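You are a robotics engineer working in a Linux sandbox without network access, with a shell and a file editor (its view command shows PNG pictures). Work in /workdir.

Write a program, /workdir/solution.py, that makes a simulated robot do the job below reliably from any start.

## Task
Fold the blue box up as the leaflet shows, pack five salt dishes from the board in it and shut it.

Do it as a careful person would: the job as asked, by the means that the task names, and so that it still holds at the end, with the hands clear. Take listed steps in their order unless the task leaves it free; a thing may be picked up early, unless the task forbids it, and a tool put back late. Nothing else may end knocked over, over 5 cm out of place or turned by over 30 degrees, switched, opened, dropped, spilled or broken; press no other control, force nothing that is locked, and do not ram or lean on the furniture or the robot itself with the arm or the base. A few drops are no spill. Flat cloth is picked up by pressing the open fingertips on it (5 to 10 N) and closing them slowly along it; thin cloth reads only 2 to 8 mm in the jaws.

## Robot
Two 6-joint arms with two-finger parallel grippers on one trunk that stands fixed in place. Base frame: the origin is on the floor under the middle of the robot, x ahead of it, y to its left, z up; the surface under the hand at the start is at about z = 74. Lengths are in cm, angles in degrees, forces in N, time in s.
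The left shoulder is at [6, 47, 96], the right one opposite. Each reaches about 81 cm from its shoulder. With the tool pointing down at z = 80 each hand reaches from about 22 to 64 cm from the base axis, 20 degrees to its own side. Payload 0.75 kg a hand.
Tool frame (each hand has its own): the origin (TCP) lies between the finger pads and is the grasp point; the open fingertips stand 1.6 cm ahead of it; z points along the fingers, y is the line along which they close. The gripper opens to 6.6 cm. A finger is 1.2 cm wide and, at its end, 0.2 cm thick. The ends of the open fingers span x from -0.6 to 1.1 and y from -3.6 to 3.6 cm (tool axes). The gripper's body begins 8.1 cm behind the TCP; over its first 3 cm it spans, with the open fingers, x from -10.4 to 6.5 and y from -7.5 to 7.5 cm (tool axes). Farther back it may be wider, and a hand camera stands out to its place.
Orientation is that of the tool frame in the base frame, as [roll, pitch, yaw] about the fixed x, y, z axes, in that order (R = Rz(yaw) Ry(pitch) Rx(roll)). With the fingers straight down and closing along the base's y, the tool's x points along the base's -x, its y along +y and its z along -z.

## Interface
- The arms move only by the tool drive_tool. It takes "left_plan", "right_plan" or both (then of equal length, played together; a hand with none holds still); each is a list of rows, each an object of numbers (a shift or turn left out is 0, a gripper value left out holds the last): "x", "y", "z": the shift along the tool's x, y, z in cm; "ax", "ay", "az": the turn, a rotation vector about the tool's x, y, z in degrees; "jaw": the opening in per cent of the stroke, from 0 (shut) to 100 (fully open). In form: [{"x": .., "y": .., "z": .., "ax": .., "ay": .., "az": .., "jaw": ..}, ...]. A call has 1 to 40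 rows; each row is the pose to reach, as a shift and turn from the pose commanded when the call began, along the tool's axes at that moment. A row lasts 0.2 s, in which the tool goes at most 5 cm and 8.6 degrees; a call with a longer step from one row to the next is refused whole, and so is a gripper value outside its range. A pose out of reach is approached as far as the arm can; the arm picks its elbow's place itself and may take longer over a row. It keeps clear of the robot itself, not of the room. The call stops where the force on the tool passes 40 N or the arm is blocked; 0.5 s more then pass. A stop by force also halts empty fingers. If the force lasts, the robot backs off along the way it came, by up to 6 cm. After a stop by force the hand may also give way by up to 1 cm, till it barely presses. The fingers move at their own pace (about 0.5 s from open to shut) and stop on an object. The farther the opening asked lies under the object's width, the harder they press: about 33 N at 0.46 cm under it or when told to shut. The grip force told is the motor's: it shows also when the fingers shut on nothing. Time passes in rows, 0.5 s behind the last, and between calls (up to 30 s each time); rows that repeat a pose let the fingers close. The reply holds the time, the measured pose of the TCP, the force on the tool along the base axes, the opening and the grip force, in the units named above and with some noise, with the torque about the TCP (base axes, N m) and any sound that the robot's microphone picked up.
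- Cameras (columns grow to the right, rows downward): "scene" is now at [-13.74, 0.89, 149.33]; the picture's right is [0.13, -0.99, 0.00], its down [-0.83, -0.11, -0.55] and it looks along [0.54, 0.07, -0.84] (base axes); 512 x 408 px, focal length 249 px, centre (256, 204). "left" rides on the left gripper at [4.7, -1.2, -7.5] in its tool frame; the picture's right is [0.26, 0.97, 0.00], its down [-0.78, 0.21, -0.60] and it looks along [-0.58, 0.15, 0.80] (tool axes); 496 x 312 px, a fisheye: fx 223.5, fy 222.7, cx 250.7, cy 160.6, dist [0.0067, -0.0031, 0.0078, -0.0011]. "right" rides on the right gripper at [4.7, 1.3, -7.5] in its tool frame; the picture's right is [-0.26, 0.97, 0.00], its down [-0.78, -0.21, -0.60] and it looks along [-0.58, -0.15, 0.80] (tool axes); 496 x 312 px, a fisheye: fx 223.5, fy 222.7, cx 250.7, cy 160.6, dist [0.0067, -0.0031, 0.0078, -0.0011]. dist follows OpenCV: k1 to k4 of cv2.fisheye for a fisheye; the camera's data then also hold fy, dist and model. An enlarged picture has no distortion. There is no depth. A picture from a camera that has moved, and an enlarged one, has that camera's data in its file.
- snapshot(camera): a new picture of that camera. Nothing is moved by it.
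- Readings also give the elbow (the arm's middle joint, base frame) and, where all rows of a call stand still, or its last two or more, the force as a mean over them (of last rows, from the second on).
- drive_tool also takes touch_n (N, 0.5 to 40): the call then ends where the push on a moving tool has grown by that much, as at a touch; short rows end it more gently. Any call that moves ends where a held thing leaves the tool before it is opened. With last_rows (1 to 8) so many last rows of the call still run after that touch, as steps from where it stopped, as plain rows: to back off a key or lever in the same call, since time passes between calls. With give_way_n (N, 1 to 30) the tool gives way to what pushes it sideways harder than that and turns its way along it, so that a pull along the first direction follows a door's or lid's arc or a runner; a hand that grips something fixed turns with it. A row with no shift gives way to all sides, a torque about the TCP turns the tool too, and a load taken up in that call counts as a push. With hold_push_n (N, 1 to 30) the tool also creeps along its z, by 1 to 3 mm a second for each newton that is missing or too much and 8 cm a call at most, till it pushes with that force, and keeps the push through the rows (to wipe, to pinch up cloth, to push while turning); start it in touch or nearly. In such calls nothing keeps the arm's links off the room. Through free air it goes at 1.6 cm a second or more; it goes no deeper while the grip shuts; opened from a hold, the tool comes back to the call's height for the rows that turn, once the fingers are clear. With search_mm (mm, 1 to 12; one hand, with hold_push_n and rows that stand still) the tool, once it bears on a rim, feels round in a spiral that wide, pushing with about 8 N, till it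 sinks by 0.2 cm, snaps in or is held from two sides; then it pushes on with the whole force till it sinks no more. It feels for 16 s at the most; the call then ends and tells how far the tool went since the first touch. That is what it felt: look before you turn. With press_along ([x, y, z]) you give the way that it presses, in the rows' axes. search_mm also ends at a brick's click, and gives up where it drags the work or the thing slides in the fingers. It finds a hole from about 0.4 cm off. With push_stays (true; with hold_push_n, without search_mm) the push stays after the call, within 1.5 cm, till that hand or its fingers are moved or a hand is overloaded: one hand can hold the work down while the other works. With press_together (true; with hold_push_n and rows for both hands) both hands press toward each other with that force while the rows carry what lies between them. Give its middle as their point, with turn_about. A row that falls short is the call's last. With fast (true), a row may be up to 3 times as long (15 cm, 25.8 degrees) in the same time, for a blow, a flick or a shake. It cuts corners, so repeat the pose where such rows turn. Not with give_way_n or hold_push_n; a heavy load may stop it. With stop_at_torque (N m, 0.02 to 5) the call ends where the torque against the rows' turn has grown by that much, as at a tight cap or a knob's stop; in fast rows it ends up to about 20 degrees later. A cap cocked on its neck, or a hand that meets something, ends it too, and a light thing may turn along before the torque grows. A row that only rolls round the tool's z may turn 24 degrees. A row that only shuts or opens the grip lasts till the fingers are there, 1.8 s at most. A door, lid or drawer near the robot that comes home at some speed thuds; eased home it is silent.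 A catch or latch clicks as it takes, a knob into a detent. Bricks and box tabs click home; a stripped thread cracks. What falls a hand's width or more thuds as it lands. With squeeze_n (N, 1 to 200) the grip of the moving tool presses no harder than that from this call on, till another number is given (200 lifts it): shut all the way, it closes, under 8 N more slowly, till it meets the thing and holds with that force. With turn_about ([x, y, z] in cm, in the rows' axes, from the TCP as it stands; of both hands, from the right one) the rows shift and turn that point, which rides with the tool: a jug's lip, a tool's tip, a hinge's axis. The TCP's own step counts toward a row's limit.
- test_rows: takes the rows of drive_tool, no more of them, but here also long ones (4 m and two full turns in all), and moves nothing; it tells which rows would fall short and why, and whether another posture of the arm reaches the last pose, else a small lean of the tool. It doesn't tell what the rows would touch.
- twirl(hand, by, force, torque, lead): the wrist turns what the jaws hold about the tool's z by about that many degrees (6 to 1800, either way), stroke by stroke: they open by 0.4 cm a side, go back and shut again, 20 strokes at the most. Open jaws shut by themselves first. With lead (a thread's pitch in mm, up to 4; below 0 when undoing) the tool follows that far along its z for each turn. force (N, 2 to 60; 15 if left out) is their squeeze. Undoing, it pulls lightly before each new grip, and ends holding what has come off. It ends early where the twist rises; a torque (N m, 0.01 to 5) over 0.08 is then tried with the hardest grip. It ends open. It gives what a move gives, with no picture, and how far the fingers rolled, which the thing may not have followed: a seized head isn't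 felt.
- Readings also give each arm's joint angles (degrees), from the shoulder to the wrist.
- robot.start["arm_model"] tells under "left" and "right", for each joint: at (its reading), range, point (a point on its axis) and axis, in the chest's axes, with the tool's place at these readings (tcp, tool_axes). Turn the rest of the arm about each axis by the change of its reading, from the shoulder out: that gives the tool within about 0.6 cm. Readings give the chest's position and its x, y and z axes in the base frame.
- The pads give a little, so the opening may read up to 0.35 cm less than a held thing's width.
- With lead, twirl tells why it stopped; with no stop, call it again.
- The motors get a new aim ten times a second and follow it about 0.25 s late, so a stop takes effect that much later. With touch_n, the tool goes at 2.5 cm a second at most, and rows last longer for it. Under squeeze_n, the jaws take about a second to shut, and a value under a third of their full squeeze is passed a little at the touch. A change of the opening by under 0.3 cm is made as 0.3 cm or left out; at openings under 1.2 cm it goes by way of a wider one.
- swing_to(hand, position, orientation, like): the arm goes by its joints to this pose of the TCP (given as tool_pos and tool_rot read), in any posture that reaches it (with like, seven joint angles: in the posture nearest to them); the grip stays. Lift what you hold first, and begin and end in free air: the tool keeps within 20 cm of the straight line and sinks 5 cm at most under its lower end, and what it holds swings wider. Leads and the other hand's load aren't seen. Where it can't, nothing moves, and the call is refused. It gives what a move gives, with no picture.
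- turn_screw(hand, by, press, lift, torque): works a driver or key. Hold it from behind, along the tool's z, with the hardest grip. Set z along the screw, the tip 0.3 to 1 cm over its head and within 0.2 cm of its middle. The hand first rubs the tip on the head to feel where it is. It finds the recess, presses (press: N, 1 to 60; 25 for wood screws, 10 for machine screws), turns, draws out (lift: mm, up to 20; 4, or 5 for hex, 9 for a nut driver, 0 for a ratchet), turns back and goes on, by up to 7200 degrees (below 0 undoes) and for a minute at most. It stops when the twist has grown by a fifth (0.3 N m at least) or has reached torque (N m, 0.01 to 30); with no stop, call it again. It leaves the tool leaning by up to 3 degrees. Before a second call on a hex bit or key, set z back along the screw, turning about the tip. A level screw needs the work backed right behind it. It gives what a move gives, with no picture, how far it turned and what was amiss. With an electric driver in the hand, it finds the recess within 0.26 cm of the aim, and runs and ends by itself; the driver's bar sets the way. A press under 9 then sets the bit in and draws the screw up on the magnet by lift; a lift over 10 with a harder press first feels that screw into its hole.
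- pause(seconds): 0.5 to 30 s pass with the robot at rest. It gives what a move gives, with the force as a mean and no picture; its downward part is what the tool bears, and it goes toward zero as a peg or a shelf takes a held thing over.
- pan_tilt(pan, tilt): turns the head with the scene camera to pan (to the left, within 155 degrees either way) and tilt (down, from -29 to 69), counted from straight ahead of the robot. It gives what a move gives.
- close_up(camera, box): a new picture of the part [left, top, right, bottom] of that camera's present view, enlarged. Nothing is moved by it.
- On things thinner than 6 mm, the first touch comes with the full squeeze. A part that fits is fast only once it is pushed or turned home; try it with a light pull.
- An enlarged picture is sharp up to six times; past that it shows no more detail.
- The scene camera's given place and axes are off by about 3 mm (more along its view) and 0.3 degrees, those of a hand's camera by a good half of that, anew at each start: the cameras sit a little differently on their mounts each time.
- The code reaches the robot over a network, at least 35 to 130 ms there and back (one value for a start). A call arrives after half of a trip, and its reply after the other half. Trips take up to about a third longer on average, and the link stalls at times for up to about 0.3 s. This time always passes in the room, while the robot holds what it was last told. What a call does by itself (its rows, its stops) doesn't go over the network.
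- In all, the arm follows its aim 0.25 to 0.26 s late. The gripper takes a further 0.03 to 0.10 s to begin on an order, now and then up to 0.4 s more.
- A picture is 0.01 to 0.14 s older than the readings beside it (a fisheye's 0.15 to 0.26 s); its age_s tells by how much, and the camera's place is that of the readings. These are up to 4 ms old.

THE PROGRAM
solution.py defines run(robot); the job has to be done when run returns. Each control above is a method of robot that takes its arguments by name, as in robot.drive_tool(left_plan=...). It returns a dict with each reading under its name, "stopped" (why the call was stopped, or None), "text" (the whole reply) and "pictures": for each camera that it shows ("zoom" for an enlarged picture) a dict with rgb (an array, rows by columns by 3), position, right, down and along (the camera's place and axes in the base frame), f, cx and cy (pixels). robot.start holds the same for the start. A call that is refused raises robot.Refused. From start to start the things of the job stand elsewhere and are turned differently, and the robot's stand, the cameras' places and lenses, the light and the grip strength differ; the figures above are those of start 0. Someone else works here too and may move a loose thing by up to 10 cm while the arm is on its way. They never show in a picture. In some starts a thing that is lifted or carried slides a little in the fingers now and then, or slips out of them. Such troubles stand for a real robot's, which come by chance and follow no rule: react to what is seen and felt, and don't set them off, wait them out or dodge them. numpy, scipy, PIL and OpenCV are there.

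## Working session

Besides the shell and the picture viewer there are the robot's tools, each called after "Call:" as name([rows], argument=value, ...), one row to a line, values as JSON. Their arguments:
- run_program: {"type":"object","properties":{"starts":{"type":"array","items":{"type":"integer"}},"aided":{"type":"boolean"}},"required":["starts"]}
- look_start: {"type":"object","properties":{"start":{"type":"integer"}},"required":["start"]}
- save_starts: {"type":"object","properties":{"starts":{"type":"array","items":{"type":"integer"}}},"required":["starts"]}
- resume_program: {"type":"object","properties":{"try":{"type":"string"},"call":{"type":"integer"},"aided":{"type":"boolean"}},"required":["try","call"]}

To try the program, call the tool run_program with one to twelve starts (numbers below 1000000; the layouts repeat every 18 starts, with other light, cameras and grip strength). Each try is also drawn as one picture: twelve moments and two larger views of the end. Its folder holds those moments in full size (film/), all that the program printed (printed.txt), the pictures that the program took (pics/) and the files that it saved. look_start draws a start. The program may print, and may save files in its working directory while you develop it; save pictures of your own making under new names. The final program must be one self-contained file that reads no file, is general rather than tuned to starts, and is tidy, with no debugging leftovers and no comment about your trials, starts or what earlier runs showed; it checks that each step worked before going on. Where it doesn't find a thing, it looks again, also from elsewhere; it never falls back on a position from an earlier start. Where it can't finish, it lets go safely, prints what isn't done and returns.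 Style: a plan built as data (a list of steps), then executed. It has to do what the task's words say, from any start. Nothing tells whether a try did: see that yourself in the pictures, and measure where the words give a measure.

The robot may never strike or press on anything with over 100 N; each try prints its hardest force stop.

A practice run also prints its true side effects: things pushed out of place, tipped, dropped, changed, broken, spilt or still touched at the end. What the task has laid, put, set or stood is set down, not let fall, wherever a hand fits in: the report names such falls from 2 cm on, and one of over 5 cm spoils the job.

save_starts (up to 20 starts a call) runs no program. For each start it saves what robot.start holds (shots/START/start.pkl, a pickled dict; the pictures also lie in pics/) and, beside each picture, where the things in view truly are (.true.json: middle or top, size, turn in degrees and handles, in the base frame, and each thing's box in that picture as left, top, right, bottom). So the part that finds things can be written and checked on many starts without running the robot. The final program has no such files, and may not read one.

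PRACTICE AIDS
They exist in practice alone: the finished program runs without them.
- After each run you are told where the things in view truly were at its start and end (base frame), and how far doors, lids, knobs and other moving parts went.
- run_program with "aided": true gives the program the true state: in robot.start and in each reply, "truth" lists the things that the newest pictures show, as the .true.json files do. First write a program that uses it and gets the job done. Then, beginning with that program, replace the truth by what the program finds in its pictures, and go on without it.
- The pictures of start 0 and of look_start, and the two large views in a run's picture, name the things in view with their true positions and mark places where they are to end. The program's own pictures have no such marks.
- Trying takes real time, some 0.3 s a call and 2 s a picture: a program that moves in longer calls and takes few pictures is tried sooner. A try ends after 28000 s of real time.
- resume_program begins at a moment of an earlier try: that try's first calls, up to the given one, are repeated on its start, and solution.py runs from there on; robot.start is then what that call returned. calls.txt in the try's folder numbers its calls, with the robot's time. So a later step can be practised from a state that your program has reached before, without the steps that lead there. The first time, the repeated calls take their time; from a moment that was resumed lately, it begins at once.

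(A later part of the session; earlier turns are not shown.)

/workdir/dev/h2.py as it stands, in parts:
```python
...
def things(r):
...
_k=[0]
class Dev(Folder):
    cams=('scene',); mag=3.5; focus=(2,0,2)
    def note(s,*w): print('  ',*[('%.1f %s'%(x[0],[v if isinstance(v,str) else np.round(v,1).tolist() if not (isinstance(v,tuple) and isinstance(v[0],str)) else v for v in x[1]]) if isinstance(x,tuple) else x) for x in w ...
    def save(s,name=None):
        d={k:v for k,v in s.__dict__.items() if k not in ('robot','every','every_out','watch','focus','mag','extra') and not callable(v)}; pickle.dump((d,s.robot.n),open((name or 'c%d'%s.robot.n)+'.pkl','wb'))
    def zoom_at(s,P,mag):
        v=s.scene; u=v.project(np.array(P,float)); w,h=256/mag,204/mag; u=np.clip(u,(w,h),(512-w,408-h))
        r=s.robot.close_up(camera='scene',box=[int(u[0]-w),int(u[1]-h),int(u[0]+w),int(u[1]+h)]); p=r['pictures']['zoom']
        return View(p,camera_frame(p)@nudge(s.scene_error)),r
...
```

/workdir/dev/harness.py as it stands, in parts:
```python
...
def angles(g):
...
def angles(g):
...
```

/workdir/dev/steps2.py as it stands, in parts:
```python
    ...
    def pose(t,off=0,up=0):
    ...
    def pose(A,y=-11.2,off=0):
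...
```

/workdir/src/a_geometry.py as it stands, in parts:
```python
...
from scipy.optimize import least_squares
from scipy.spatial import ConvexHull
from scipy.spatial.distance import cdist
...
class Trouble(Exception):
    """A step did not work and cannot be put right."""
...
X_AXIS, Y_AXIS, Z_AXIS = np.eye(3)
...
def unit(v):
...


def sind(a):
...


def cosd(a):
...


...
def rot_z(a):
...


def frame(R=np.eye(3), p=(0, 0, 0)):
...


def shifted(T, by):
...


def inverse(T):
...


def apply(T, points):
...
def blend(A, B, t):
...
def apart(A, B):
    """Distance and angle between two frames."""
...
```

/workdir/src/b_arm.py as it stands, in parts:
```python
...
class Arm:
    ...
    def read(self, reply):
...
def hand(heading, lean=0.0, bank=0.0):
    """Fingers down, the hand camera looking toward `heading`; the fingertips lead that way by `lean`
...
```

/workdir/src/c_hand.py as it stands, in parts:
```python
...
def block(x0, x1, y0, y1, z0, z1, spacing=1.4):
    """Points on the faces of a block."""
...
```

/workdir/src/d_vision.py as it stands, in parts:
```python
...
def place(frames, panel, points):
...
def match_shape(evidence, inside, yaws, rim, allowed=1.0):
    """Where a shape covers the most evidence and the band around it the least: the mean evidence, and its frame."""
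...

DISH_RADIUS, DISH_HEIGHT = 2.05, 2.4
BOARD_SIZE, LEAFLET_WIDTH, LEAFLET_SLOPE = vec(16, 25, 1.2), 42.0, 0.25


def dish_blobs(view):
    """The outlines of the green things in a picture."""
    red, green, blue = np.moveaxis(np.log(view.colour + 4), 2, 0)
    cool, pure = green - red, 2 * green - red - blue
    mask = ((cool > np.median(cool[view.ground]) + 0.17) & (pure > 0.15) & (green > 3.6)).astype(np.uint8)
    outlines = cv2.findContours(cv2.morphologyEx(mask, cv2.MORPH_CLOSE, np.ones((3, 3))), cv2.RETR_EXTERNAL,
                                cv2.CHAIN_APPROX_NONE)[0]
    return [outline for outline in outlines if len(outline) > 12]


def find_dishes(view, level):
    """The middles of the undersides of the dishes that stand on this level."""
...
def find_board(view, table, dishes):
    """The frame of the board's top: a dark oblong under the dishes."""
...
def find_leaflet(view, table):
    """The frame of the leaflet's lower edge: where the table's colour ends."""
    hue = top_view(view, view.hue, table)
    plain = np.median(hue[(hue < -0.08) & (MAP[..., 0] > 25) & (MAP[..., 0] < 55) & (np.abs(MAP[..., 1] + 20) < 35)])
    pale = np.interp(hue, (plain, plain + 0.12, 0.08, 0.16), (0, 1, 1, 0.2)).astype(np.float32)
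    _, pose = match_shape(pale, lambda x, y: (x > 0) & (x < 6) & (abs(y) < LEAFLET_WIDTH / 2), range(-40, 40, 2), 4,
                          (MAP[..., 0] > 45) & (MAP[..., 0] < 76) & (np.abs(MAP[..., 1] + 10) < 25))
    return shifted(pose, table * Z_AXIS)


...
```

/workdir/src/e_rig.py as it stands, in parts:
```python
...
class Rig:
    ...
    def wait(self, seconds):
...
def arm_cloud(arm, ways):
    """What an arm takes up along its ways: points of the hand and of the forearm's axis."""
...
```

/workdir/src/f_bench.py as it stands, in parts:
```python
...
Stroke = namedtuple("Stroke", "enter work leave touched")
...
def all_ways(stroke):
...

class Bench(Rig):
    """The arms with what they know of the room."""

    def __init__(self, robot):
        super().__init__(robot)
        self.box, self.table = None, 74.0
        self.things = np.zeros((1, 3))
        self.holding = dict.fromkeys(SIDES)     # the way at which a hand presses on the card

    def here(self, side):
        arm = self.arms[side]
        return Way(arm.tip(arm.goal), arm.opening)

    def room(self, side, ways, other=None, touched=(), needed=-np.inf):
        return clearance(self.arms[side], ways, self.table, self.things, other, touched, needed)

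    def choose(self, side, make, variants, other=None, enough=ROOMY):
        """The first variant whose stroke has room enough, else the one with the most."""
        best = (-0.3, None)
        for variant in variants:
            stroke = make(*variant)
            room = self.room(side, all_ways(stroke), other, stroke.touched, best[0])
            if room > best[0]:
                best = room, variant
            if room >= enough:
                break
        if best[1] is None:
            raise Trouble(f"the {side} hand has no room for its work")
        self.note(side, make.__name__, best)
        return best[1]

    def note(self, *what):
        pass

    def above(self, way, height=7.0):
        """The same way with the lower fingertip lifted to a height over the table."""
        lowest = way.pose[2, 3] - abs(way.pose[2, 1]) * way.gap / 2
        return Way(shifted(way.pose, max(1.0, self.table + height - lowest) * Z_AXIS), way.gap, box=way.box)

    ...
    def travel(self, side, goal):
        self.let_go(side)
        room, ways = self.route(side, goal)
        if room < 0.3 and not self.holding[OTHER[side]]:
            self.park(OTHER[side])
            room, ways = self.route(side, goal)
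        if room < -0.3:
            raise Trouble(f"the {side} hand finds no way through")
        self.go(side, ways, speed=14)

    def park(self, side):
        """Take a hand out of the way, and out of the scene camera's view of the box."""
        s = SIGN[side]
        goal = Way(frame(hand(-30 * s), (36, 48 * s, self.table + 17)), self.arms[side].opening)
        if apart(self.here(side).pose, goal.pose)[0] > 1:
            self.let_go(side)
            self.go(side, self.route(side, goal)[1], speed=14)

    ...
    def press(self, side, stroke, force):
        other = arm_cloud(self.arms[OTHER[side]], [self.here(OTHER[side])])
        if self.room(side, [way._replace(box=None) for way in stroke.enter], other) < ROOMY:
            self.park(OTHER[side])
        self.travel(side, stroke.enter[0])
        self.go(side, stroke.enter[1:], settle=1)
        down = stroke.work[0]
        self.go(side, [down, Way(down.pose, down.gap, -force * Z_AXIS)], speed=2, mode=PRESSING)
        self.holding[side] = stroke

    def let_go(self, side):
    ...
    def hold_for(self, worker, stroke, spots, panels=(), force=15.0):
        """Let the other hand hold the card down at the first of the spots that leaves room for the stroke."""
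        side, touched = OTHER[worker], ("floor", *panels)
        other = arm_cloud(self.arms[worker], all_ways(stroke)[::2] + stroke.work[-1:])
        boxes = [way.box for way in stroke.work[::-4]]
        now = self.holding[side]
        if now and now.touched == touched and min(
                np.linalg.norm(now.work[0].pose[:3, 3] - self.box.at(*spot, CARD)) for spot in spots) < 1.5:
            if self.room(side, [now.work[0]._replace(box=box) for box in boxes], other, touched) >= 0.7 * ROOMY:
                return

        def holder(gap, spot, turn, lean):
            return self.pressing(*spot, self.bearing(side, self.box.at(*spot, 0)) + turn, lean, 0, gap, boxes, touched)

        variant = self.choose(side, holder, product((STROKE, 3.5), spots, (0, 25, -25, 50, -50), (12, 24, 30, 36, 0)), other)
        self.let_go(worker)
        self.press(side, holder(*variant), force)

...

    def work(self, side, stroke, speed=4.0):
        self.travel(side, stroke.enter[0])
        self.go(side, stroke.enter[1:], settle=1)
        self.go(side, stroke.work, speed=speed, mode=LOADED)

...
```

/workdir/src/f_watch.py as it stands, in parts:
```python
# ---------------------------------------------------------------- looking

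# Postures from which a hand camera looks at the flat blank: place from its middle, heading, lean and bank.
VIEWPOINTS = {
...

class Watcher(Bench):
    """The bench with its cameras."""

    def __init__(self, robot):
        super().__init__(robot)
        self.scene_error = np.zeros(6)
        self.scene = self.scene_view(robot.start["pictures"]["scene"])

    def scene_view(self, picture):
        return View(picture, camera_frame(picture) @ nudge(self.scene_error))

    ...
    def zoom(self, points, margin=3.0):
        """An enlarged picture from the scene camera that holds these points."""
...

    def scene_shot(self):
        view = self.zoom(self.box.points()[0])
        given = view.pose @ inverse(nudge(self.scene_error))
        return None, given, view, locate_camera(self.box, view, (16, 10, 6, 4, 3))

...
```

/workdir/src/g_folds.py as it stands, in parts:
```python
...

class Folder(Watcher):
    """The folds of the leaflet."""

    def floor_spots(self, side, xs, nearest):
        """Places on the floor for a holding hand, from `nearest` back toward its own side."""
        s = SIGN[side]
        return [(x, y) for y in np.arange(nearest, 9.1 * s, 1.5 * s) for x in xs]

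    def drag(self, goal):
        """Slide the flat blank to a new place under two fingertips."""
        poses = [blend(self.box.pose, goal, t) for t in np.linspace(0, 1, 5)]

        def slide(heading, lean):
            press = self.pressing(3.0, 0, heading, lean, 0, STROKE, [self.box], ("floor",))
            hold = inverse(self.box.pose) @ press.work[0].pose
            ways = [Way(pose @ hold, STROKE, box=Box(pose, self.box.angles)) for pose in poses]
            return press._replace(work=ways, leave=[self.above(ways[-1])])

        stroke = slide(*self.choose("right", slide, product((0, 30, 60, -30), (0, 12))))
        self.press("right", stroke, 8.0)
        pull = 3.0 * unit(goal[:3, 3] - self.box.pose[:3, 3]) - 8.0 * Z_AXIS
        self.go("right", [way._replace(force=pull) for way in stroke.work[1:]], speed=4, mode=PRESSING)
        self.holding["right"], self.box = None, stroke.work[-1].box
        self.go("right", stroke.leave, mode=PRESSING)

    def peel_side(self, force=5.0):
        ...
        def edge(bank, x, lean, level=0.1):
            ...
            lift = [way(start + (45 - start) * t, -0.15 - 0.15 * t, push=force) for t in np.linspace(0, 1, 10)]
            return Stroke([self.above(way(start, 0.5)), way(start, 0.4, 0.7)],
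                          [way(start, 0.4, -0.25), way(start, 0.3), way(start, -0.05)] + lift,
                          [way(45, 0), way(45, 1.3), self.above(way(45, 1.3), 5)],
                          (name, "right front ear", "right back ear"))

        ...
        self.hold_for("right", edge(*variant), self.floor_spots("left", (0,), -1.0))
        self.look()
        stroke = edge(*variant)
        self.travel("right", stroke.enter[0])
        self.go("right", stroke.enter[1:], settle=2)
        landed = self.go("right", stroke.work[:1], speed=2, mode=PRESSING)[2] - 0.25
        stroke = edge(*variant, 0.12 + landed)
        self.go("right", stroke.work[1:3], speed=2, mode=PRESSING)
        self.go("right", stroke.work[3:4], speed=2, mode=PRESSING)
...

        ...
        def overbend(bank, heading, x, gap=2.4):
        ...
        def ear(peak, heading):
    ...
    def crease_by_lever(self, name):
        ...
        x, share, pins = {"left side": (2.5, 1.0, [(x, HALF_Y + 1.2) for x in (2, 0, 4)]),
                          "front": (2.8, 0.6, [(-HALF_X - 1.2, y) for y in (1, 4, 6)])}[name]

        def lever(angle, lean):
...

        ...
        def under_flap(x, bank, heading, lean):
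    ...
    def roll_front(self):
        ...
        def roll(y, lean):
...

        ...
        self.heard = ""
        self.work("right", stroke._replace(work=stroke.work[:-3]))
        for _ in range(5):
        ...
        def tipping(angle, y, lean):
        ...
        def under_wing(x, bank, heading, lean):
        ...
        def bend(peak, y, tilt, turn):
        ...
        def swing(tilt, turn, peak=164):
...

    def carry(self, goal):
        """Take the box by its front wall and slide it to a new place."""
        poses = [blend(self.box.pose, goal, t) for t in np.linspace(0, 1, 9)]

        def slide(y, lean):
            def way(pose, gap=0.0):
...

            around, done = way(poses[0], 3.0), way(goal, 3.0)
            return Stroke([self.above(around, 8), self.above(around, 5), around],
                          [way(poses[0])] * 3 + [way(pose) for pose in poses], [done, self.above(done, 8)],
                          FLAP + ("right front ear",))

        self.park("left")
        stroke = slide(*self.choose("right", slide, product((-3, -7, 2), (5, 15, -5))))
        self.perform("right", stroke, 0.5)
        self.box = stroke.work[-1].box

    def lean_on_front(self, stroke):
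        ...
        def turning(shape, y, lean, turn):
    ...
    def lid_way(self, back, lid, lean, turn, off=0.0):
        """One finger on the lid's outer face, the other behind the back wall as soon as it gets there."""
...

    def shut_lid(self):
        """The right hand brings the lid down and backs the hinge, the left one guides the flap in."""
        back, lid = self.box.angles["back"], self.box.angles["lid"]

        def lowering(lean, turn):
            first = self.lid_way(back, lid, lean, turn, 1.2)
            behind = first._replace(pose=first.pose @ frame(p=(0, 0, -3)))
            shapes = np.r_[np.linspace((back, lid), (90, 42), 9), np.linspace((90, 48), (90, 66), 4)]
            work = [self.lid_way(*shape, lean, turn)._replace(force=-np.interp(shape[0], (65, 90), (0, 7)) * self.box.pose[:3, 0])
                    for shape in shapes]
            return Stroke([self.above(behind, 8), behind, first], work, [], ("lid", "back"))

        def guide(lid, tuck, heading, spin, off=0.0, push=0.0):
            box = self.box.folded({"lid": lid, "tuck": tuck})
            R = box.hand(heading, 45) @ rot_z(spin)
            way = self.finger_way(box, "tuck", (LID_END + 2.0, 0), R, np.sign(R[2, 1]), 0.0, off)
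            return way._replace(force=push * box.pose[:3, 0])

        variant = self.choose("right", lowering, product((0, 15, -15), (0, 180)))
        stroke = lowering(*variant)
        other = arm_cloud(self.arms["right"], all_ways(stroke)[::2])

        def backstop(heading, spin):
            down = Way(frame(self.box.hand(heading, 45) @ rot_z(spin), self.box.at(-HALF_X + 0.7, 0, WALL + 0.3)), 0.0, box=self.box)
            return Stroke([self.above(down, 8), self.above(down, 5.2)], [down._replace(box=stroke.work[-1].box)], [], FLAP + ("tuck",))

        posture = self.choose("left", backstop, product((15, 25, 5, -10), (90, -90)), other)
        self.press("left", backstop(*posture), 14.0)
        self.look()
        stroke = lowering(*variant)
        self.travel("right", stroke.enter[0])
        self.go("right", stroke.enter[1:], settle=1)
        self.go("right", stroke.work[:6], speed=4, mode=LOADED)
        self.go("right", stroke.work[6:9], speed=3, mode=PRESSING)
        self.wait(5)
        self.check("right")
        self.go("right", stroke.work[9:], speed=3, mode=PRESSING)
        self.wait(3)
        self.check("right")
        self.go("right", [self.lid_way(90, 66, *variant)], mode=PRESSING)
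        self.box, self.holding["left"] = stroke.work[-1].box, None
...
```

View /workdir/v/a.png

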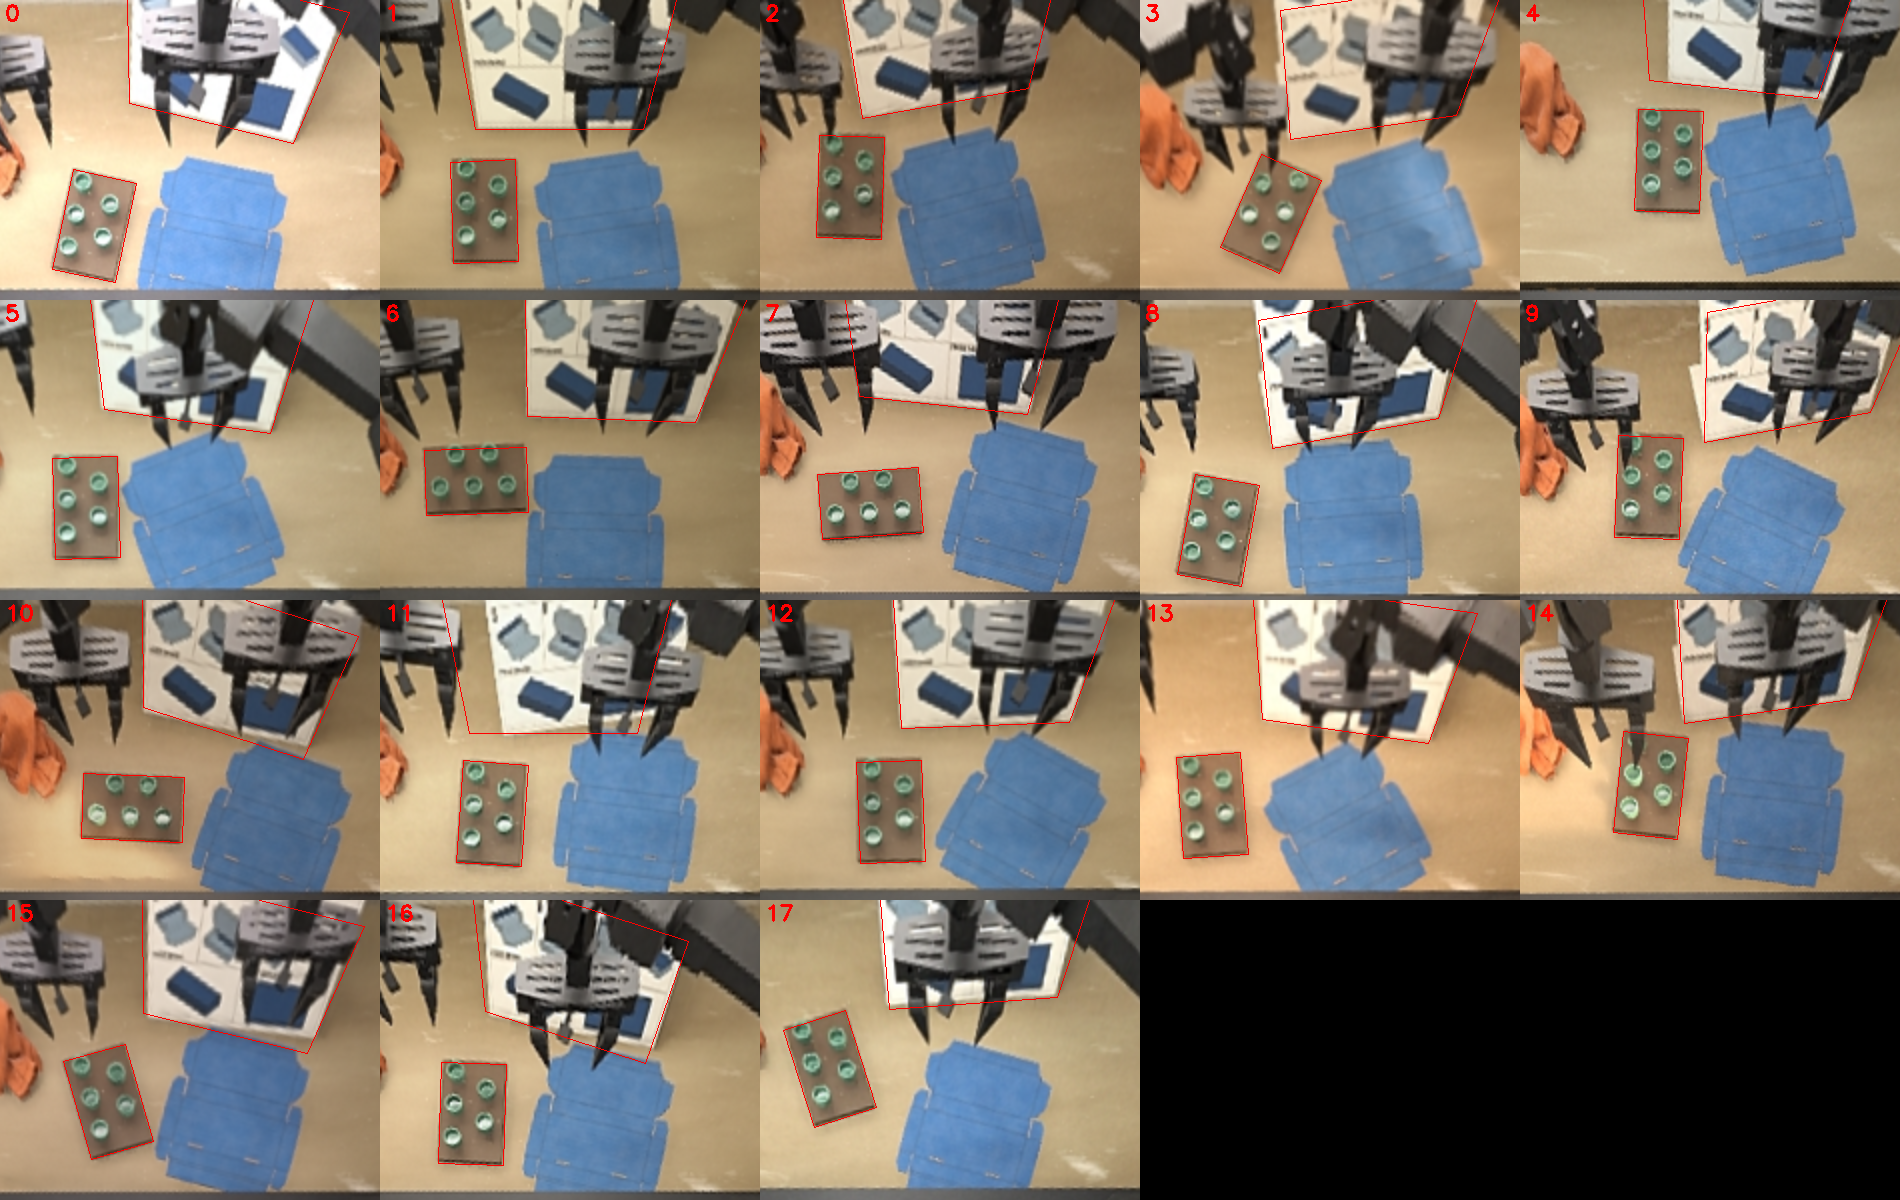

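```bash
cd /workdir; for r in 056 057 058 059 069 071 072 074 075 076; do echo == $r; grep -v "^NOTE" runs/${r}_start8/log.txt | cut -c1-170 | grep -v "look" | tail -32; done | cut -c1-150 | awk 'NR<=150'
```

```text
== 056
   left overbend 1.4 [30  0  0]
   right holder 1.5 [ 0.  1. 25. 30.]
[108] held [34.8, -18.6] 7 tilt 0 | ls=160 lfe=-78 lbe=-78 tip [0.37 9.21 1.77] F [-9. 22. 17.] gap 2.52
[111] left [34.8, -18.6] 7 tilt 0 | ls=96 lfe=-44 lbe=-44
   right overbend 1.4 [30  0  0]
   left holder 1.1 [  0.   5. -25.  30.]
[124] held [34.5, -18.7] 7 tilt 0 | rs=161 rfe=-79 rbe=-79 tip [ 0.57 -9.2   1.77] F [-1. -8. 25.] gap 2.23
[126] right [34.5, -18.7] 7 tilt 0 | rs=96 rfe=-45 rbe=-45
   right ear 1.5 [0 0]
[138] held [29.4, -20.7] 6 tilt 0 | rs=90 rbe=-18 tip [  3.51 -11.94   2.46] F [ 8.  4. -6.] gap 0.00
[141] ear [29.4, -20.7] 6 tilt 0 | 
   right ear 0.1 [180   0]
== 057
   right ear 1.5 [0 0]
== 058
   right ear 1.5 [0 0]
[135] [-45.] [34.4, -18.5] 7 tilt 0 |  tip [  8.18 -14.92   3.01] F [ 9.  5. -2.] gap 0.21
[137] [-37.] [34.4, -18.5] 7 tilt 0 | rs=94 rbe=-36 tip [  8.47 -14.67   2.88] F [-13.  -7.  10.] gap 0.19
[139] [-10.] [34.4, -18.5] 7 tilt 1 | rbe=-10 tip [  9.03 -13.41   2.78] F [-8. -4. 10.] gap 0.21
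[141] [17.] [33.5, -19.4] 10 tilt 2 | rbe=14 tip [  8.58 -12.4    2.64] F [11.  5. -1.] gap 0.19
[143] [44.] [32.3, -20.6] 17 tilt 2 | rbe=33 tip [  8.12 -11.37   2.64] F [14.  6. -0.] gap 0.21
[145] [71.] [31.8, -21.2] 20 tilt 2 | rbe=55 tip [  7.08 -10.64   2.62] F [12.  2.  2.] gap 0.21
[147] [98.] [31.9, -21.2] 20 tilt 1 | rbe=81 tip [  5.68 -10.46   2.59] F [13.  6.  5.] gap 0.21
[149] [125.] [31.8, -21.5] 22 tilt 0 | rbe=107 tip [  4.41 -10.95   2.57] F [12.  7.  6.] gap 0.23
[151] [150.] [31.8, -21.5] 22 tilt 0 | rbe=131 tip [  3.52 -11.79   2.53] F [9. 5. 7.] gap 0.23
[155] ear [33.3, -19.8] 11 tilt 0 | rbe=78
== 059
   right ear 1.5 [100   0]
[174] held [33.2, -18.2] 3 tilt 0 | ls=90 lbe=97 tip [ 5.14 10.34  2.18] F [10. 10. -7.] gap 0.21
[177] ear [33.2, -18.3] 3 tilt 0 | lbe=55
   right ear 1.5 [152 180]
[185] held [31.6, -17.4] -5 tilt 0 | lbe=144 tip [ 3.35 11.85  2.03] F [-3. -6.  7.] gap 0.19
[188] ear [31.5, -17.5] -5 tilt 0 | lbe=84
   right ear 0.8 [152   0]
[197] held [33.5, -16.8] 4 tilt 0 | lfe=143 tip [-3.34 11.56  1.94] F [-4. -7.  5.] gap 0.19
[200] ear [33.4, -16.5] 3 tilt 0 | lfe=83
   right slide 1.5 [0 0]
[207] dragged [36.5, -17.5] 4 tilt 0 | 
   right lever 1.5 [50 -5]
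   left pin 0.5 [ -7.3   6.  -25.   12.   12. ]
[221] held [34.4, -17.7] 1 tilt 42 | front=42 tip [ -1.48 -13.39   7.4 ] F [ 11.   5. -11.] gap 0.21
[227] levered [36.4, -17.3] 4 tilt 0 | front=21
   right under_flap 1.5 [-12.4  30.   10.  -12. ]
   left holder 1.5 [  6.6   4.5   6.  -25.   36. ]
[238] held [36.1, -17.0] 3 tilt 0 | front=88 top=5 inner=3 lfe=89 tip [-8.02 -8.77  8.02] F [-12.  -5.   0.] gap 6.59
[241] raised [36.1, -17.0] 3 tilt 0 | front=48 lfe=85
   right roll 1.0 [-8.  5. 90.]
   left holder 0.5 [  6.6   4.5   9.  -25.   24. ]
[252] [80.  6.  4.] [35.8, -16.6] 3 tilt 0 | front=82 inner=3 lfe=89 tip [-7.26 -7.8   7.2 ] F [-1.  0. -8.] gap 0.00
[254] [90. 26.  6.] [35.9, -16.6] 3 tilt 0 | front=91 top=16 inner=12 lfe=99 rfe=99 tip [-5.77 -7.82  6.47] F [-13. -10.  11.] gap 2.27
[256] [91. 56.  9.] [36.1, -16.6] 4 tilt 0 | top=45 lfe=105 rfe=106 tip [-4.98 -7.82  5.15] F [-12.  -9.  10.] gap 3.59
[258] [91. 90. 12.] [36.2, -16.6] 4 tilt 0 | front=89 top=87 lfe=91 rfe=90 tip [-4.74 -7.78  3.75] F [-8. -6.  8.] gap 3.95
[260] [90. 98. 27.] [36.2, -16.6] 4 tilt 0 | front=87 top=98 inner=20 ls=90 tip [-4.64 -7.8   3.09] F [-9. -8. 15.] gap 3.07
[262] [ 90. 100.  45.] [36.1, -16.6] 4 tilt 0 | inner=42 tip [-4.68 -7.79  2.34] F [ 9.  3. 17.] gap 2.44
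[264] [90. 98. 64.] [36.1, -16.6] 4 tilt 0 | inner=58 tip [-4.87 -7.86  1.82] F [13.  5. 14.] gap 1.89
[266] [90. 92. 82.] [35.8, -16.7] 3 tilt 0 |  tip [-5.38 -7.78  1.8 ] F [18. 14. -5.] gap 1.81
[268] [90. 92. 82.] [35.7, -16.7] 3 tilt 0 |  tip [-5.4  -7.78  1.8 ] F [-5. -6. 17.] gap 1.78
[270] [90. 92. 82.] [35.7, -16.7] 3 tilt 0 |  tip [-5.4  -7.77  1.8 ] F [-2. -6. 21.] gap 1.78
[274] rolled [35.5, -16.6] 2 tilt 0 | top=56 inner=33 lfe=87
== 069
   right roll 1.3 [-8.0, 5]
   left holder 0.5 [6.6, [4.5, 9.0], -25, 30]
[256] held [36.1, -16.7] 4 tilt 0 | front=88 top=98 inner=58 ls=90 lfe=89 tip [-5.25 -8.03  1.82] F [-4. -3.  9.] gap 3.76
[258] held [35.9, -16.7] 3 tilt 0 | front=91 top=88 inner=70 tip [-5.3  -8.    1.99] F [17. 10.  0.] gap 2.71
[260] held [35.9, -16.7] 3 tilt 0 | inner=72 tip [-5.39 -7.99  1.96] F [20.  5. 17.] gap 2.69
[264] held [35.9, -16.7] 3 tilt 0 | front=88 top=91 inner=63 tip [-5.49 -8.04  1.92] F [-9. -5.  7.] gap 3.95
[266] held [35.8, -16.6] 3 tilt 0 | front=91 top=84 inner=75 tip [-5.53 -8.06  1.92] F [ 8.  2. 16.] gap 2.73
[268] held [35.8, -16.6] 3 tilt 0 | top=74 inner=92 tip [-5.75 -8.06  2.04] F [13.  5. -4.] gap 2.21
[270] held [35.8, -16.6] 3 tilt 0 | top=71 inner=98 lfe=90 rfe=90 tip [-5.85 -8.07  2.06] F [10.  1. 20.] gap 2.04
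[272] held [35.8, -16.6] 3 tilt 0 | inner=109 tip [-6.13 -8.06  2.09] F [ 4.  0. 17.] gap 1.53
[274] held [35.8, -16.6] 3 tilt 0 |  tip [-6.12 -8.05  2.08] F [ 4. -1. 21.] gap 1.53
[276] held [35.8, -16.6] 3 tilt 0 | top=77 inner=104 tip [-6.26 -8.03  2.01] F [-5. -4. 12.] gap 2.06
[278] held [35.7, -16.6] 3 tilt 0 | top=80 inner=99 tip [-5.88 -8.02  0.92] F [7. 3. 8.] gap 1.05
[281] rolled [35.7, -16.6] 3 tilt 0 | 
 click, click
   right tipping 1.5 [42, -5, 5]
[291] held [38.0, -16.3] 3 tilt 31 | back=15 tip [-2.06 -4.97  8.85] F [-10.  -5.   3.] gap 0.86
[294] levered [35.6, -16.3] 3 tilt 0 | back=3
   right under_flap 0.6 [('right wing', 14.5, -14.3), 40, 0, 24]
   left holder 0.1 [3.5, [-1.0, 7.5], 25, 24]
[305] held [35.6, -16.1] 4 tilt 0 |  tip [  6.02 -12.02  10.39] F [10.  1. -7.] gap 6.55
[307] raised [35.6, -16.1] 4 tilt 0 | 
== 071
   right tipping 1.5 [48, -4, 5]
[291] held [37.8, -16.2] 3 tilt 46 | back=39 tip [-1.09 -3.84  9.97] F [-12.  -4.   6.] gap 0.94
[295] levered [35.6, -16.3] 3 tilt 0 | back=17
   right under_flap 0.6 [('right wing', 14.5, -14.3), 40, 0, 24]
   left holder 0.1 [3.5, [-1.0, 7.5], 25, 24]
[307] held [34.8, -16.3] 0 tilt 0 | back=78 lbe=89 rw=8 tip [  6.2  -12.37  10.2 ] F [ 12.  -2. -11.] gap 6.59
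[309] raised [34.9, -16.3] 0 tilt 0 | back=39 lbe=86
== 072
   right under_wing 0.8 [17.5, 50, 0, 24]
   left clamp 1.5 [3, 25, 0]
[307] held [35.1, -15.8] 1 tilt 4 | back=83 lbe=89 rw=7 tip [  4.96 -12.37  13.81] F [11. -1. -7.] gap 6.57
[310] raised [35.1, -15.7] 1 tilt 0 | back=42 lbe=86
   right bend 1.5 [58, -6, 0, 0]
[320] [62.  0.] [33.9, -16.0] 1 tilt 0 | back=53 lid=3 tuck=3 tip [13.33 -6.26 11.64] F [-5. -4.  3.] gap 2.23
[322] [90.  0.] [34.2, -16.0] 1 tilt 0 | back=75 lid=10 tip [ 6.81 -6.12 14.36] F [15.  7.  7.] gap 0.29
[324] [90. 26.] [34.8, -15.7] 1 tilt 0 | back=54 lid=65 tuck=2 tip [ 2.58 -5.95 12.49] F [ 8. 10.  0.] gap 0.23
[326] [90. 52.] [36.3, -15.8] 2 tilt 0 | back=72 lid=74 tip [-0.61 -6.17  9.69] F [2. 3. 8.] gap 0.23
[328] [90. 58.] [36.8, -15.7] 2 tilt 1 | back=78 tip [-1.15 -6.12  9.11] F [2. 4. 7.] gap 0.23
[330] held [36.8, -15.7] 2 tilt 1 |  tip [-1.23 -6.16  9.02] F [1. 2. 6.] gap 0.23
[333] creased [35.2, -16.4] 1 tilt 0 | back=39 lid=40
== 074
   right swing 0.5 [160, 0, 28, 28]
[345] [133.] [34.8, -15.7] 0 tilt 1 | lid=41 rs=90 rbe=90 rw=132 tip [  7.38 -11.28  11.73] F [-12. -10.  -1.] gap 0.21
[347] [160.] [34.6, -15.8] 0 tilt 1 | back=46 lid=35 tuck=-12 rw=149 tip [  8.41 -11.12  11.77] F [-13. -13.  -1.] gap 0.38
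[349] held [34.6, -15.7] 0 tilt 1 |  tip [  8.47 -11.07  11.76] F [-7. -7.  2.] gap 0.40
[352] swung [34.7, -15.7] 0 tilt 0 | back=42 lid=39 rw=89
[355] later [34.7, -15.7] 0 tilt 0 | 
== 075
   right slide 1.5 [-3, 5]
[363] held [36.8, -14.9] 260 tilt 0 | front=90 top=82 inner=99 back=42 lid=38 lbe=86 rs=90 rbe=90 rw=88 tip [0.32 7.03 1.28] F [-10. -13.   4.] gap 0.
[365] carried [36.8, -14.9] 260 tilt 0 | ls=90
   right swing 0.8 [20, 0]
   left rest 1.1 [0, -5, 40, 25]
[378] held [36.8, -14.6] 260 tilt 2 | top=85 inner=94 back=46 lid=33 tuck=-10 lw=150 tip [ 8.53 10.88 11.99] F [ 9.  4. -6.] gap 0.46
[381] swung [36.9, -14.5] 261 tilt 1 | back=44 lid=36 lw=89
== 076
   right turning 1.5 [[115, 45], 4, 0, 0]
   left rest 1.1 [0, -5, 40, -25]
[392] [42. 35. 25.] [36.8, -14.6] 260 tilt 1 | back=40 lid=38 tuck=22 rw=88 tip [11.19  3.94 14.58] F [-13.  -8.  -3.] gap 0.25
[394] [34. 28. 79.] [36.8, -14.6] 260 tilt 0 | back=28 tuck=78 tip [13.68  3.93 12.7 ] F [-14. -12.   4.] gap 0.23
[396] [ 25.  20. 115.] [36.8, -14.6] 260 tilt 0 | back=20 lid=29 tuck=113 tip [16.54  3.95 10.22] F [-8. -5.  4.] gap 0.21
[398] held [36.8, -14.6] 260 tilt 0 |  tip [16.58  3.96 10.17] F [-6. -3.  5.] gap 0.21
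[401] turned [36.8, -14.6] 260 tilt 0 | back=31 lid=32 tuck=67
```

```bash
cd /workdir; python3 - <<'E'
p='/workdir/src/a_geometry.py'; s=open(p).read()
s=s.replace("from scipy.spatial import ConvexHull","from scipy.spatial import ConvexHull, cKDTree")
open(p,'w').write(s)
p='/workdir/src/d_vision.py'; s=open(p).read()
s=s.replace('''    pale = np.interp(hue, (plain, plain + 0.12, 0.08, 0.16), (0, 1, 1, 0.2)).astype(np.float32)
''','''    pale = np.clip((hue - plain) / 0.12, 0, 1) * (cv2.dilate(hue, np.ones((5, 5))) < 0.13)
''').replace("match_shape(pale, lambda","match_shape(pale.astype(np.float32), lambda").replace("np.median(cool[view.ground]) + 0.17","np.percentile(cool[view.ground], 75) + 0.16")
open(p,'w').write(s)

p='/workdir/src/f_bench.py'; s=open(p).read()
s=s.replace('''class Bench(Rig):
    """The arms with what they know of the room."""

    def __init__(self, robot):
        super().__init__(robot)
        self.box, self.table = None, 74.0
        self.things = np.zeros((1, 3))
''','''class Moved(Trouble):
    """A thing is no longer where the step was planned for."""


class Cramped(Trouble):
    """A hand has no room for its work where the box is now."""


class Bench(Watcher):
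    """Hands that find their way among the things on the table."""

    def __init__(self, robot):
        super().__init__(robot)
''')
s=s.replace('raise Trouble(f"the {side} hand has no room','raise Cramped(f"the {side} hand has no room').replace('raise Trouble(f"the {side} hand finds no way','raise Cramped(f"the {side} hand finds no way')
s=s.replace('''    def note(self, *what):
        pass

''','')
s=s.replace('''    def park(self, side):''','''    def approach(self, side, goal):
        """Travel, and see that the box is still in its place."""
        planned = self.box.pose
        self.travel(side, goal)
        self.look()
        distance, angle = apart(planned, self.box.pose)
        if distance > 1.2 or angle > 5:
            raise Moved("the box keeps moving")

    def park(self, side):''')
s=s.replace('''        self.travel(side, stroke.enter[0])
        self.go(side, stroke.enter[1:], settle=1)
        down =''','''        self.approach(side, stroke.enter[0])
        self.go(side, stroke.enter[1:], settle=1)
        down =''')
s=s.replace("(12, 24, 30, 36, 0)","(12, 24, 30, 36, 42, 0)")
a=s.index("    def work(self, side, stroke")
s=s[:a]+'''    def begin(self, side, make, variant, speed=10.0):
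        """Bring a hand to the start of its work, by a last look from close above it."""
        self.approach(side, make(*variant).enter[0])
        stroke = make(*variant)
        self.go(side, stroke.enter, speed=speed, settle=1)
        return stroke

    def perform(self, side, make, variant, wait, speed=4.0):
        stroke = self.begin(side, make, variant)
        self.go(side, stroke.work, speed=speed, mode=LOADED)
        self.wait(wait)
        self.check(side)
        self.go(side, stroke.leave, speed=8, mode=LOADED)

    def retreat(self, side):
        """Let go of whatever a hand has, and draw it back along its fingers and up."""
        if self.holding[side]:
            return self.let_go(side)
        arm = self.arms[side]
        now = Way(arm.tip(), min(STROKE, arm.gap + 1.2))
        arm.goal = arm.joints
        back = Way(now.pose @ frame(p=(0, 0, -4)), now.gap)
        ways = [way for way in (now, back, self.above(back, 12)) if self.room(side, [way]) > -0.5]
        self.go(side, ways or [now], speed=6, mode=PRESSING)
'''
open(p,'w').write(s)

p='/workdir/src/f_watch.py'; s=open(p).read()
a=s.index('# Postures from'); b=s.index('class Watcher'); c=s.index('    def scene_shot')
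view,head,cal=s[a:b],s[b:c],s[c:]
head=head.replace('class Watcher(Bench):\n    """The bench with its cameras."""','class Watcher(Rig):\n    """The arms with what the cameras tell of the table."""').replace('''        self.scene_error = np.zeros(6)
''','''        self.table, self.box, self.board, self.leaflet = 74.0, None, None, None
        self.loose, self.packed = [], []        # dishes on the table or the board, and dishes in the box's axes
        self.things = np.zeros((1, 3))          # points of all that the hands and the box must keep off
        self.scene_error = np.zeros(6)
''')
head=head.replace('''    def scene_view''','''    def note(self, *what):
        pass

    def check(self, side):
        pass

    def scene_view''')
head+='''    def take_stock(self, without=None):
        dishes = [dish for dish in self.loose if dish is not without] + [self.box.at(*dish) for dish in self.packed]
        self.things = np.concatenate([apply(self.board, BOARD_POINTS), apply(self.leaflet, LEAFLET_POINTS)]
                                     + [dish + DISH_POINTS for dish in dishes])

    def look(self, expect=None):
        pass

'''
open('/workdir/src/e_watch.py','w').write('# ---------------------------------------------------------------- looking\n\n'+head+'\n')
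import os; os.remove(p)
cal+='''
    def survey(self):
        """Find the leaflet, the dishes and their board."""
        self.leaflet = find_leaflet(self.zoom(block(40, 80, -52, 28, self.table, self.table, 50), 0), self.table)
        for y in (14, 34, -6):
            view = self.zoom(block(24, 68, y - 22, y + 22, self.table, self.table, 50), 0)
            self.loose = find_dishes(view, self.table + BOARD_SIZE[2])
            if len(self.loose) >= DISH_COUNT:
                self.board = find_board(view, self.table, self.loose)
                return self.take_stock()
        raise Trouble("the dishes were not found")

    # -------------------------------------------- moving the box

    def way_to(self, place):
        """Poses that take the box past the other things to the free place nearest to a wished one."""
        rim = apply(inverse(self.box.pose), self.box.points()[0])[::2]
        low = cKDTree(self.things[self.things[:, 2] < self.table + 5, :2])

        def room(pose):
            points = apply(pose, rim)
            return min(low.query(points[:, :2])[0].min(), points[rim[:, 2] > 3, 0].min(initial=99) - PLATE_EDGE + 1)

        start, least = self.box.pose, min(room(self.box.pose), 1.5) - 0.3
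        offsets = np.array(list(product(np.arange(-6, 8.1, 1), np.arange(-16, 0.1, 0.5), range(-20, 21, 4))))
        for x, y, yaw in offsets[np.argsort(((offsets / place.leeway) ** 2).sum(1))] + place.pose:
            goal = frame(rot_z(yaw), (x, y, self.table))
            if room(goal) < place.margin:
                continue
            for detour in (0, 2, 4, 7, 10):
                poses = [shifted(blend(start, goal, t), -detour * min(1, 4 * t, 4 - 4 * t) * Y_AXIS)
                         for t in np.linspace(0, 1, 13)]
                if all(room(pose) > least for pose in poses[1:]):
                    return poses
        raise Trouble("there is no free place for the box")

'''
open('/workdir/src/f_survey.py','w').write('# ---------------------------------------------------------------- finding the things\n\n'+view+'''# Where the box is best for some steps (x, y, yaw), how readily each is given up, and the room needed around it.
Place = namedtuple("Place", "pose leeway margin")


class Surveyor(Bench):
    """Finds the things, and a free place for the box."""

'''+cal+'\n')

p='/workdir/src/d_vision.py'; s=open(p).read()
s=s.replace('''DISH_RADIUS, DISH_HEIGHT = 2.05, 2.4
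''','''DISH_COUNT, DISH_RADIUS, DISH_HEIGHT = 5, 2.05, 2.4
''').replace('''

def dish_blobs''','''DISH_POINTS = np.array([(DISH_RADIUS * cosd(a), DISH_RADIUS * sind(a), z) for a in range(0, 360, 20) for z in (1.2, DISH_HEIGHT)])
BOARD_POINTS = block(-BOARD_SIZE[0] / 2, BOARD_SIZE[0] / 2, -BOARD_SIZE[1] / 2, BOARD_SIZE[1] / 2, 0, 0, 0.9)
LEAFLET_POINTS = np.array([(LEAFLET_SLOPE * z, y * LEAFLET_WIDTH, z) for y in np.linspace(-0.5, 0.5, 30) for z in range(0, 40, 2)])


def dish_blobs''')
open(p,'w').write(s)

p='/workdir/src/g_folds.py'; s=open(p).read()
s=s.replace('class Folder(Watcher)','class Folder(Surveyor)')
s=s.replace('''    def drag(self, goal):
        """Slide the flat blank to a new place under two fingertips."""
        poses = [blend(self.box.pose, goal, t) for t in np.linspace(0, 1, 5)]
''','''    def drag(self, poses):
        """Slide the open blank to a new place under two fingertips."""
        self.park("left")
''')
s=s.replace('''        pull = 3.0 * unit(goal[:3, 3] - self.box.pose[:3, 3]) - 8.0 * Z_AXIS
        self.go("right", [way._replace(force=pull) for way in stroke.work[1:]], speed=4, mode=PRESSING)
''','''        pulls = 3.0 * unit(np.diff(np.array(poses)[:, :3, 3], axis=0)) - 8.0 * Z_AXIS
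        self.go("right", [way._replace(force=pull) for way, pull in zip(stroke.work[1:], pulls)], speed=4, mode=PRESSING)
''')
s=s.replace('''        self.look()
        stroke = edge(*variant)
        self.travel("right", stroke.enter[0])
        self.go("right", stroke.enter[1:], settle=2)
''','''        stroke = self.begin("right", edge, variant)
        self.go("right", stroke.enter[-1:], settle=1)
''')
s=s.replace('''        self.look()
        self.perform(side, overbend(*variant), wait)''','''        self.perform(side, overbend, variant, wait)''')
s=s.replace('''        self.look()
        self.perform("right", ear(*variant), 7)''','''        self.perform("right", ear, variant, 7)''')
s=s.replace('''        self.look()
        stroke = lever(*variant)
        self.travel("right", stroke.enter[0])
        self.go("right", stroke.enter[1:2], settle=1)
        self.go("right", stroke.enter[2:], speed=5)
''','''        stroke = self.begin("right", lever, variant, speed=6)
''')
s=s.replace("for y in (1, 4, 6)])}","for y in (1, 4, 6, 9, 11)])}")
s=s.replace('''        self.look()
        self.perform("right", under_flap(*variant), 5)''','''        self.perform("right", under_flap, variant, 5)''')
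s=s.replace('''        self.look()
        stroke, arm = roll(*variant), self.arms["right"]
''','''        stroke, arm = self.begin("right", roll, variant), self.arms["right"]
''').replace('''self.work("right", stroke._replace(work=stroke.work[:-3]))''','''self.go("right", stroke.work[:-3], speed=4, mode=LOADED)''')
s=s.replace('''        self.look()
        stroke = tipping(*self.choose("right", tipping, product((48, 42, 36), (-4, -8), (5, 15, -5))))
        self.travel("right", stroke.enter[0])
        self.go("right", stroke.enter[1:], speed=6, settle=1)
''','''        variant = self.choose("right", tipping, product((48, 42, 36), (-4, -8), (5, 15, -5)))
        stroke = self.begin("right", tipping, variant, speed=6)
''')
s=s.replace('''        self.look()
        self.perform("right", under_wing(*variant), 6)''','''        self.perform("right", under_wing, variant, 6)''')
s=s.replace('''        self.look()
        self.perform("right", bend(*self.choose("right", bend, product((66, 58, 50), (-2, -6), (10, 0), (0, 180)))), 7, speed=6)''','''        variant = self.choose("right", bend, product((66, 58, 50), (-2, -6), (10, 0), (0, 180)))
        self.perform("right", bend, variant, 7, speed=6)''')
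s=s.replace('''        self.look()
        self.perform("right", swing(*variant), 8)''','''        self.perform("right", swing, variant, 8)''')
s=s.replace('''    def carry(self, goal):
        """Take the box by its front wall and slide it to a new place."""
        poses = [blend(self.box.pose, goal, t) for t in np.linspace(0, 1, 9)]

''','''    def carry(self, poses):
        """Take the box by its front wall and slide it to a new place."""
''').replace("way(poses[0], 3.0), way(goal, 3.0)","way(self.box.pose, 3.0), way(poses[-1], 3.0)").replace("[way(poses[0])] * 3 + [way(pose) for pose in poses]","[way(self.box.pose)] * 4 + [way(pose) for pose in poses[1:]]")
s=s.replace('''        stroke = slide(*self.choose("right", slide, product((-3, -7, 2), (5, 15, -5))))
        self.perform("right", stroke, 0.5)
        self.box = stroke.work[-1].box
''','''        self.perform("right", slide, self.choose("right", slide, product((-3, -7, 2), (5, 15, -5))), 0.5)
        self.box = Box(poses[-1], self.box.angles)
''')
s=s.replace('''        self.look()
        self.perform("right", turning(*variant), 6, speed=6)''','''        self.perform("right", turning, variant, 6, speed=6)''')
s=s[:s.index('    def shut_lid')]+'''    def shut_lid(self):
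        """The right hand brings the lid down and backs the hinge. The left one keeps the box from sliding
        and guides the flap in, whose spring then holds the lid."""
        def lowering(lean, turn):
            back, lid = self.box.angles["back"], self.box.angles["lid"]
            first = self.lid_way(back, lid, lean, turn, 1.2)
            behind = first._replace(pose=first.pose @ frame(p=(0, 0, -3)))
            shapes = list(np.linspace((back, lid), (90, 42), 9)) + [(90, 60), (90, 67)]
            work = [self.lid_way(*shape, lean, turn) for shape in shapes]
            return Stroke([self.above(behind, 8), behind, first], work, [], ("lid", "back"))

        variant = self.choose("right", lowering, product((0, 15, -15), (0, 180)))
        other = arm_cloud(self.arms["right"], all_ways(lowering(*variant))[::2])

        def guiding(heading, y, spin, lean):
            def way(x, z):
                return Way(frame(self.box.hand(heading, lean) @ rot_z(spin), self.box.at(x, y, z)), 0.0)

            return Stroke([way(-8.3, 7.5), way(-7.6, 2.5), way(-6.5, 2.5)],
                          [way(-8.3, 2.7), way(-8.3, 6.7), way(-7.3, 6.7), way(-5.9, 6.2), way(-4.45, 5.8)],
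                          [way(-7.5, 5.9), way(-7.6, 2.5), way(-6.5, 2.5)], ())

        def lower(lid, backing, down):
            force = -backing * self.box.pose[:3, 0] - down * Z_AXIS
            miss = self.go("right", [self.lid_way(90, lid, *variant)._replace(force=force)], speed=2, mode=PRESSING)[2]
            self.check("right")
            return miss

        posture = self.choose("left", guiding, product((15, 25, 5, -10), (0, -4, -8), (-90, 90), (45, 52)), other)
        guide = self.begin("left", guiding, posture, speed=5)
        work = self.begin("right", lowering, variant).work
        work = [way._replace(force=-np.interp(way.box.angles["back"], (65, 90), (0, 5)) * self.box.pose[:3, 0]) for way in work]
        self.go("right", work[:6], speed=4, mode=LOADED)
        self.go("right", work[6:9], speed=3, mode=PRESSING)
        lower(60, 3, 2)
        lower(67, 2, 1)
        self.wait(2)
        self.box = work[-1].box
        self.look()
        guide = guiding(*posture)
        self.go("left", guide.work[:3], speed=4, settle=1)
        self.go("left", guide.work[3:], speed=3, settle=2)
        self.check("left")
        lower(72, 0, 2)
        lower(78, 0, 2)
        self.go("left", guide.leave, speed=4)
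        if lower(84, 0, 2) < 0.7:
            lower(90, 0, 2)
            lower(90, 0, 5)
            self.wait(10)
        self.go("right", [self.above(self.lid_way(90, 90, *variant), 14)], speed=5, mode=PRESSING)
        self.go("left", guide.enter[::-1], mode=PRESSING)
'''
open(p,'w').write(s)
E
ls src; sed -i 's/^class Dev(Folder)/class Dev(Job)/' dev/h2.py
```

```text
a_geometry.py
b_arm.py
c_box.py
c_hand.py
d_vision.py
e_rig.py
e_watch.py
f_bench.py
f_survey.py
g_folds.py
```

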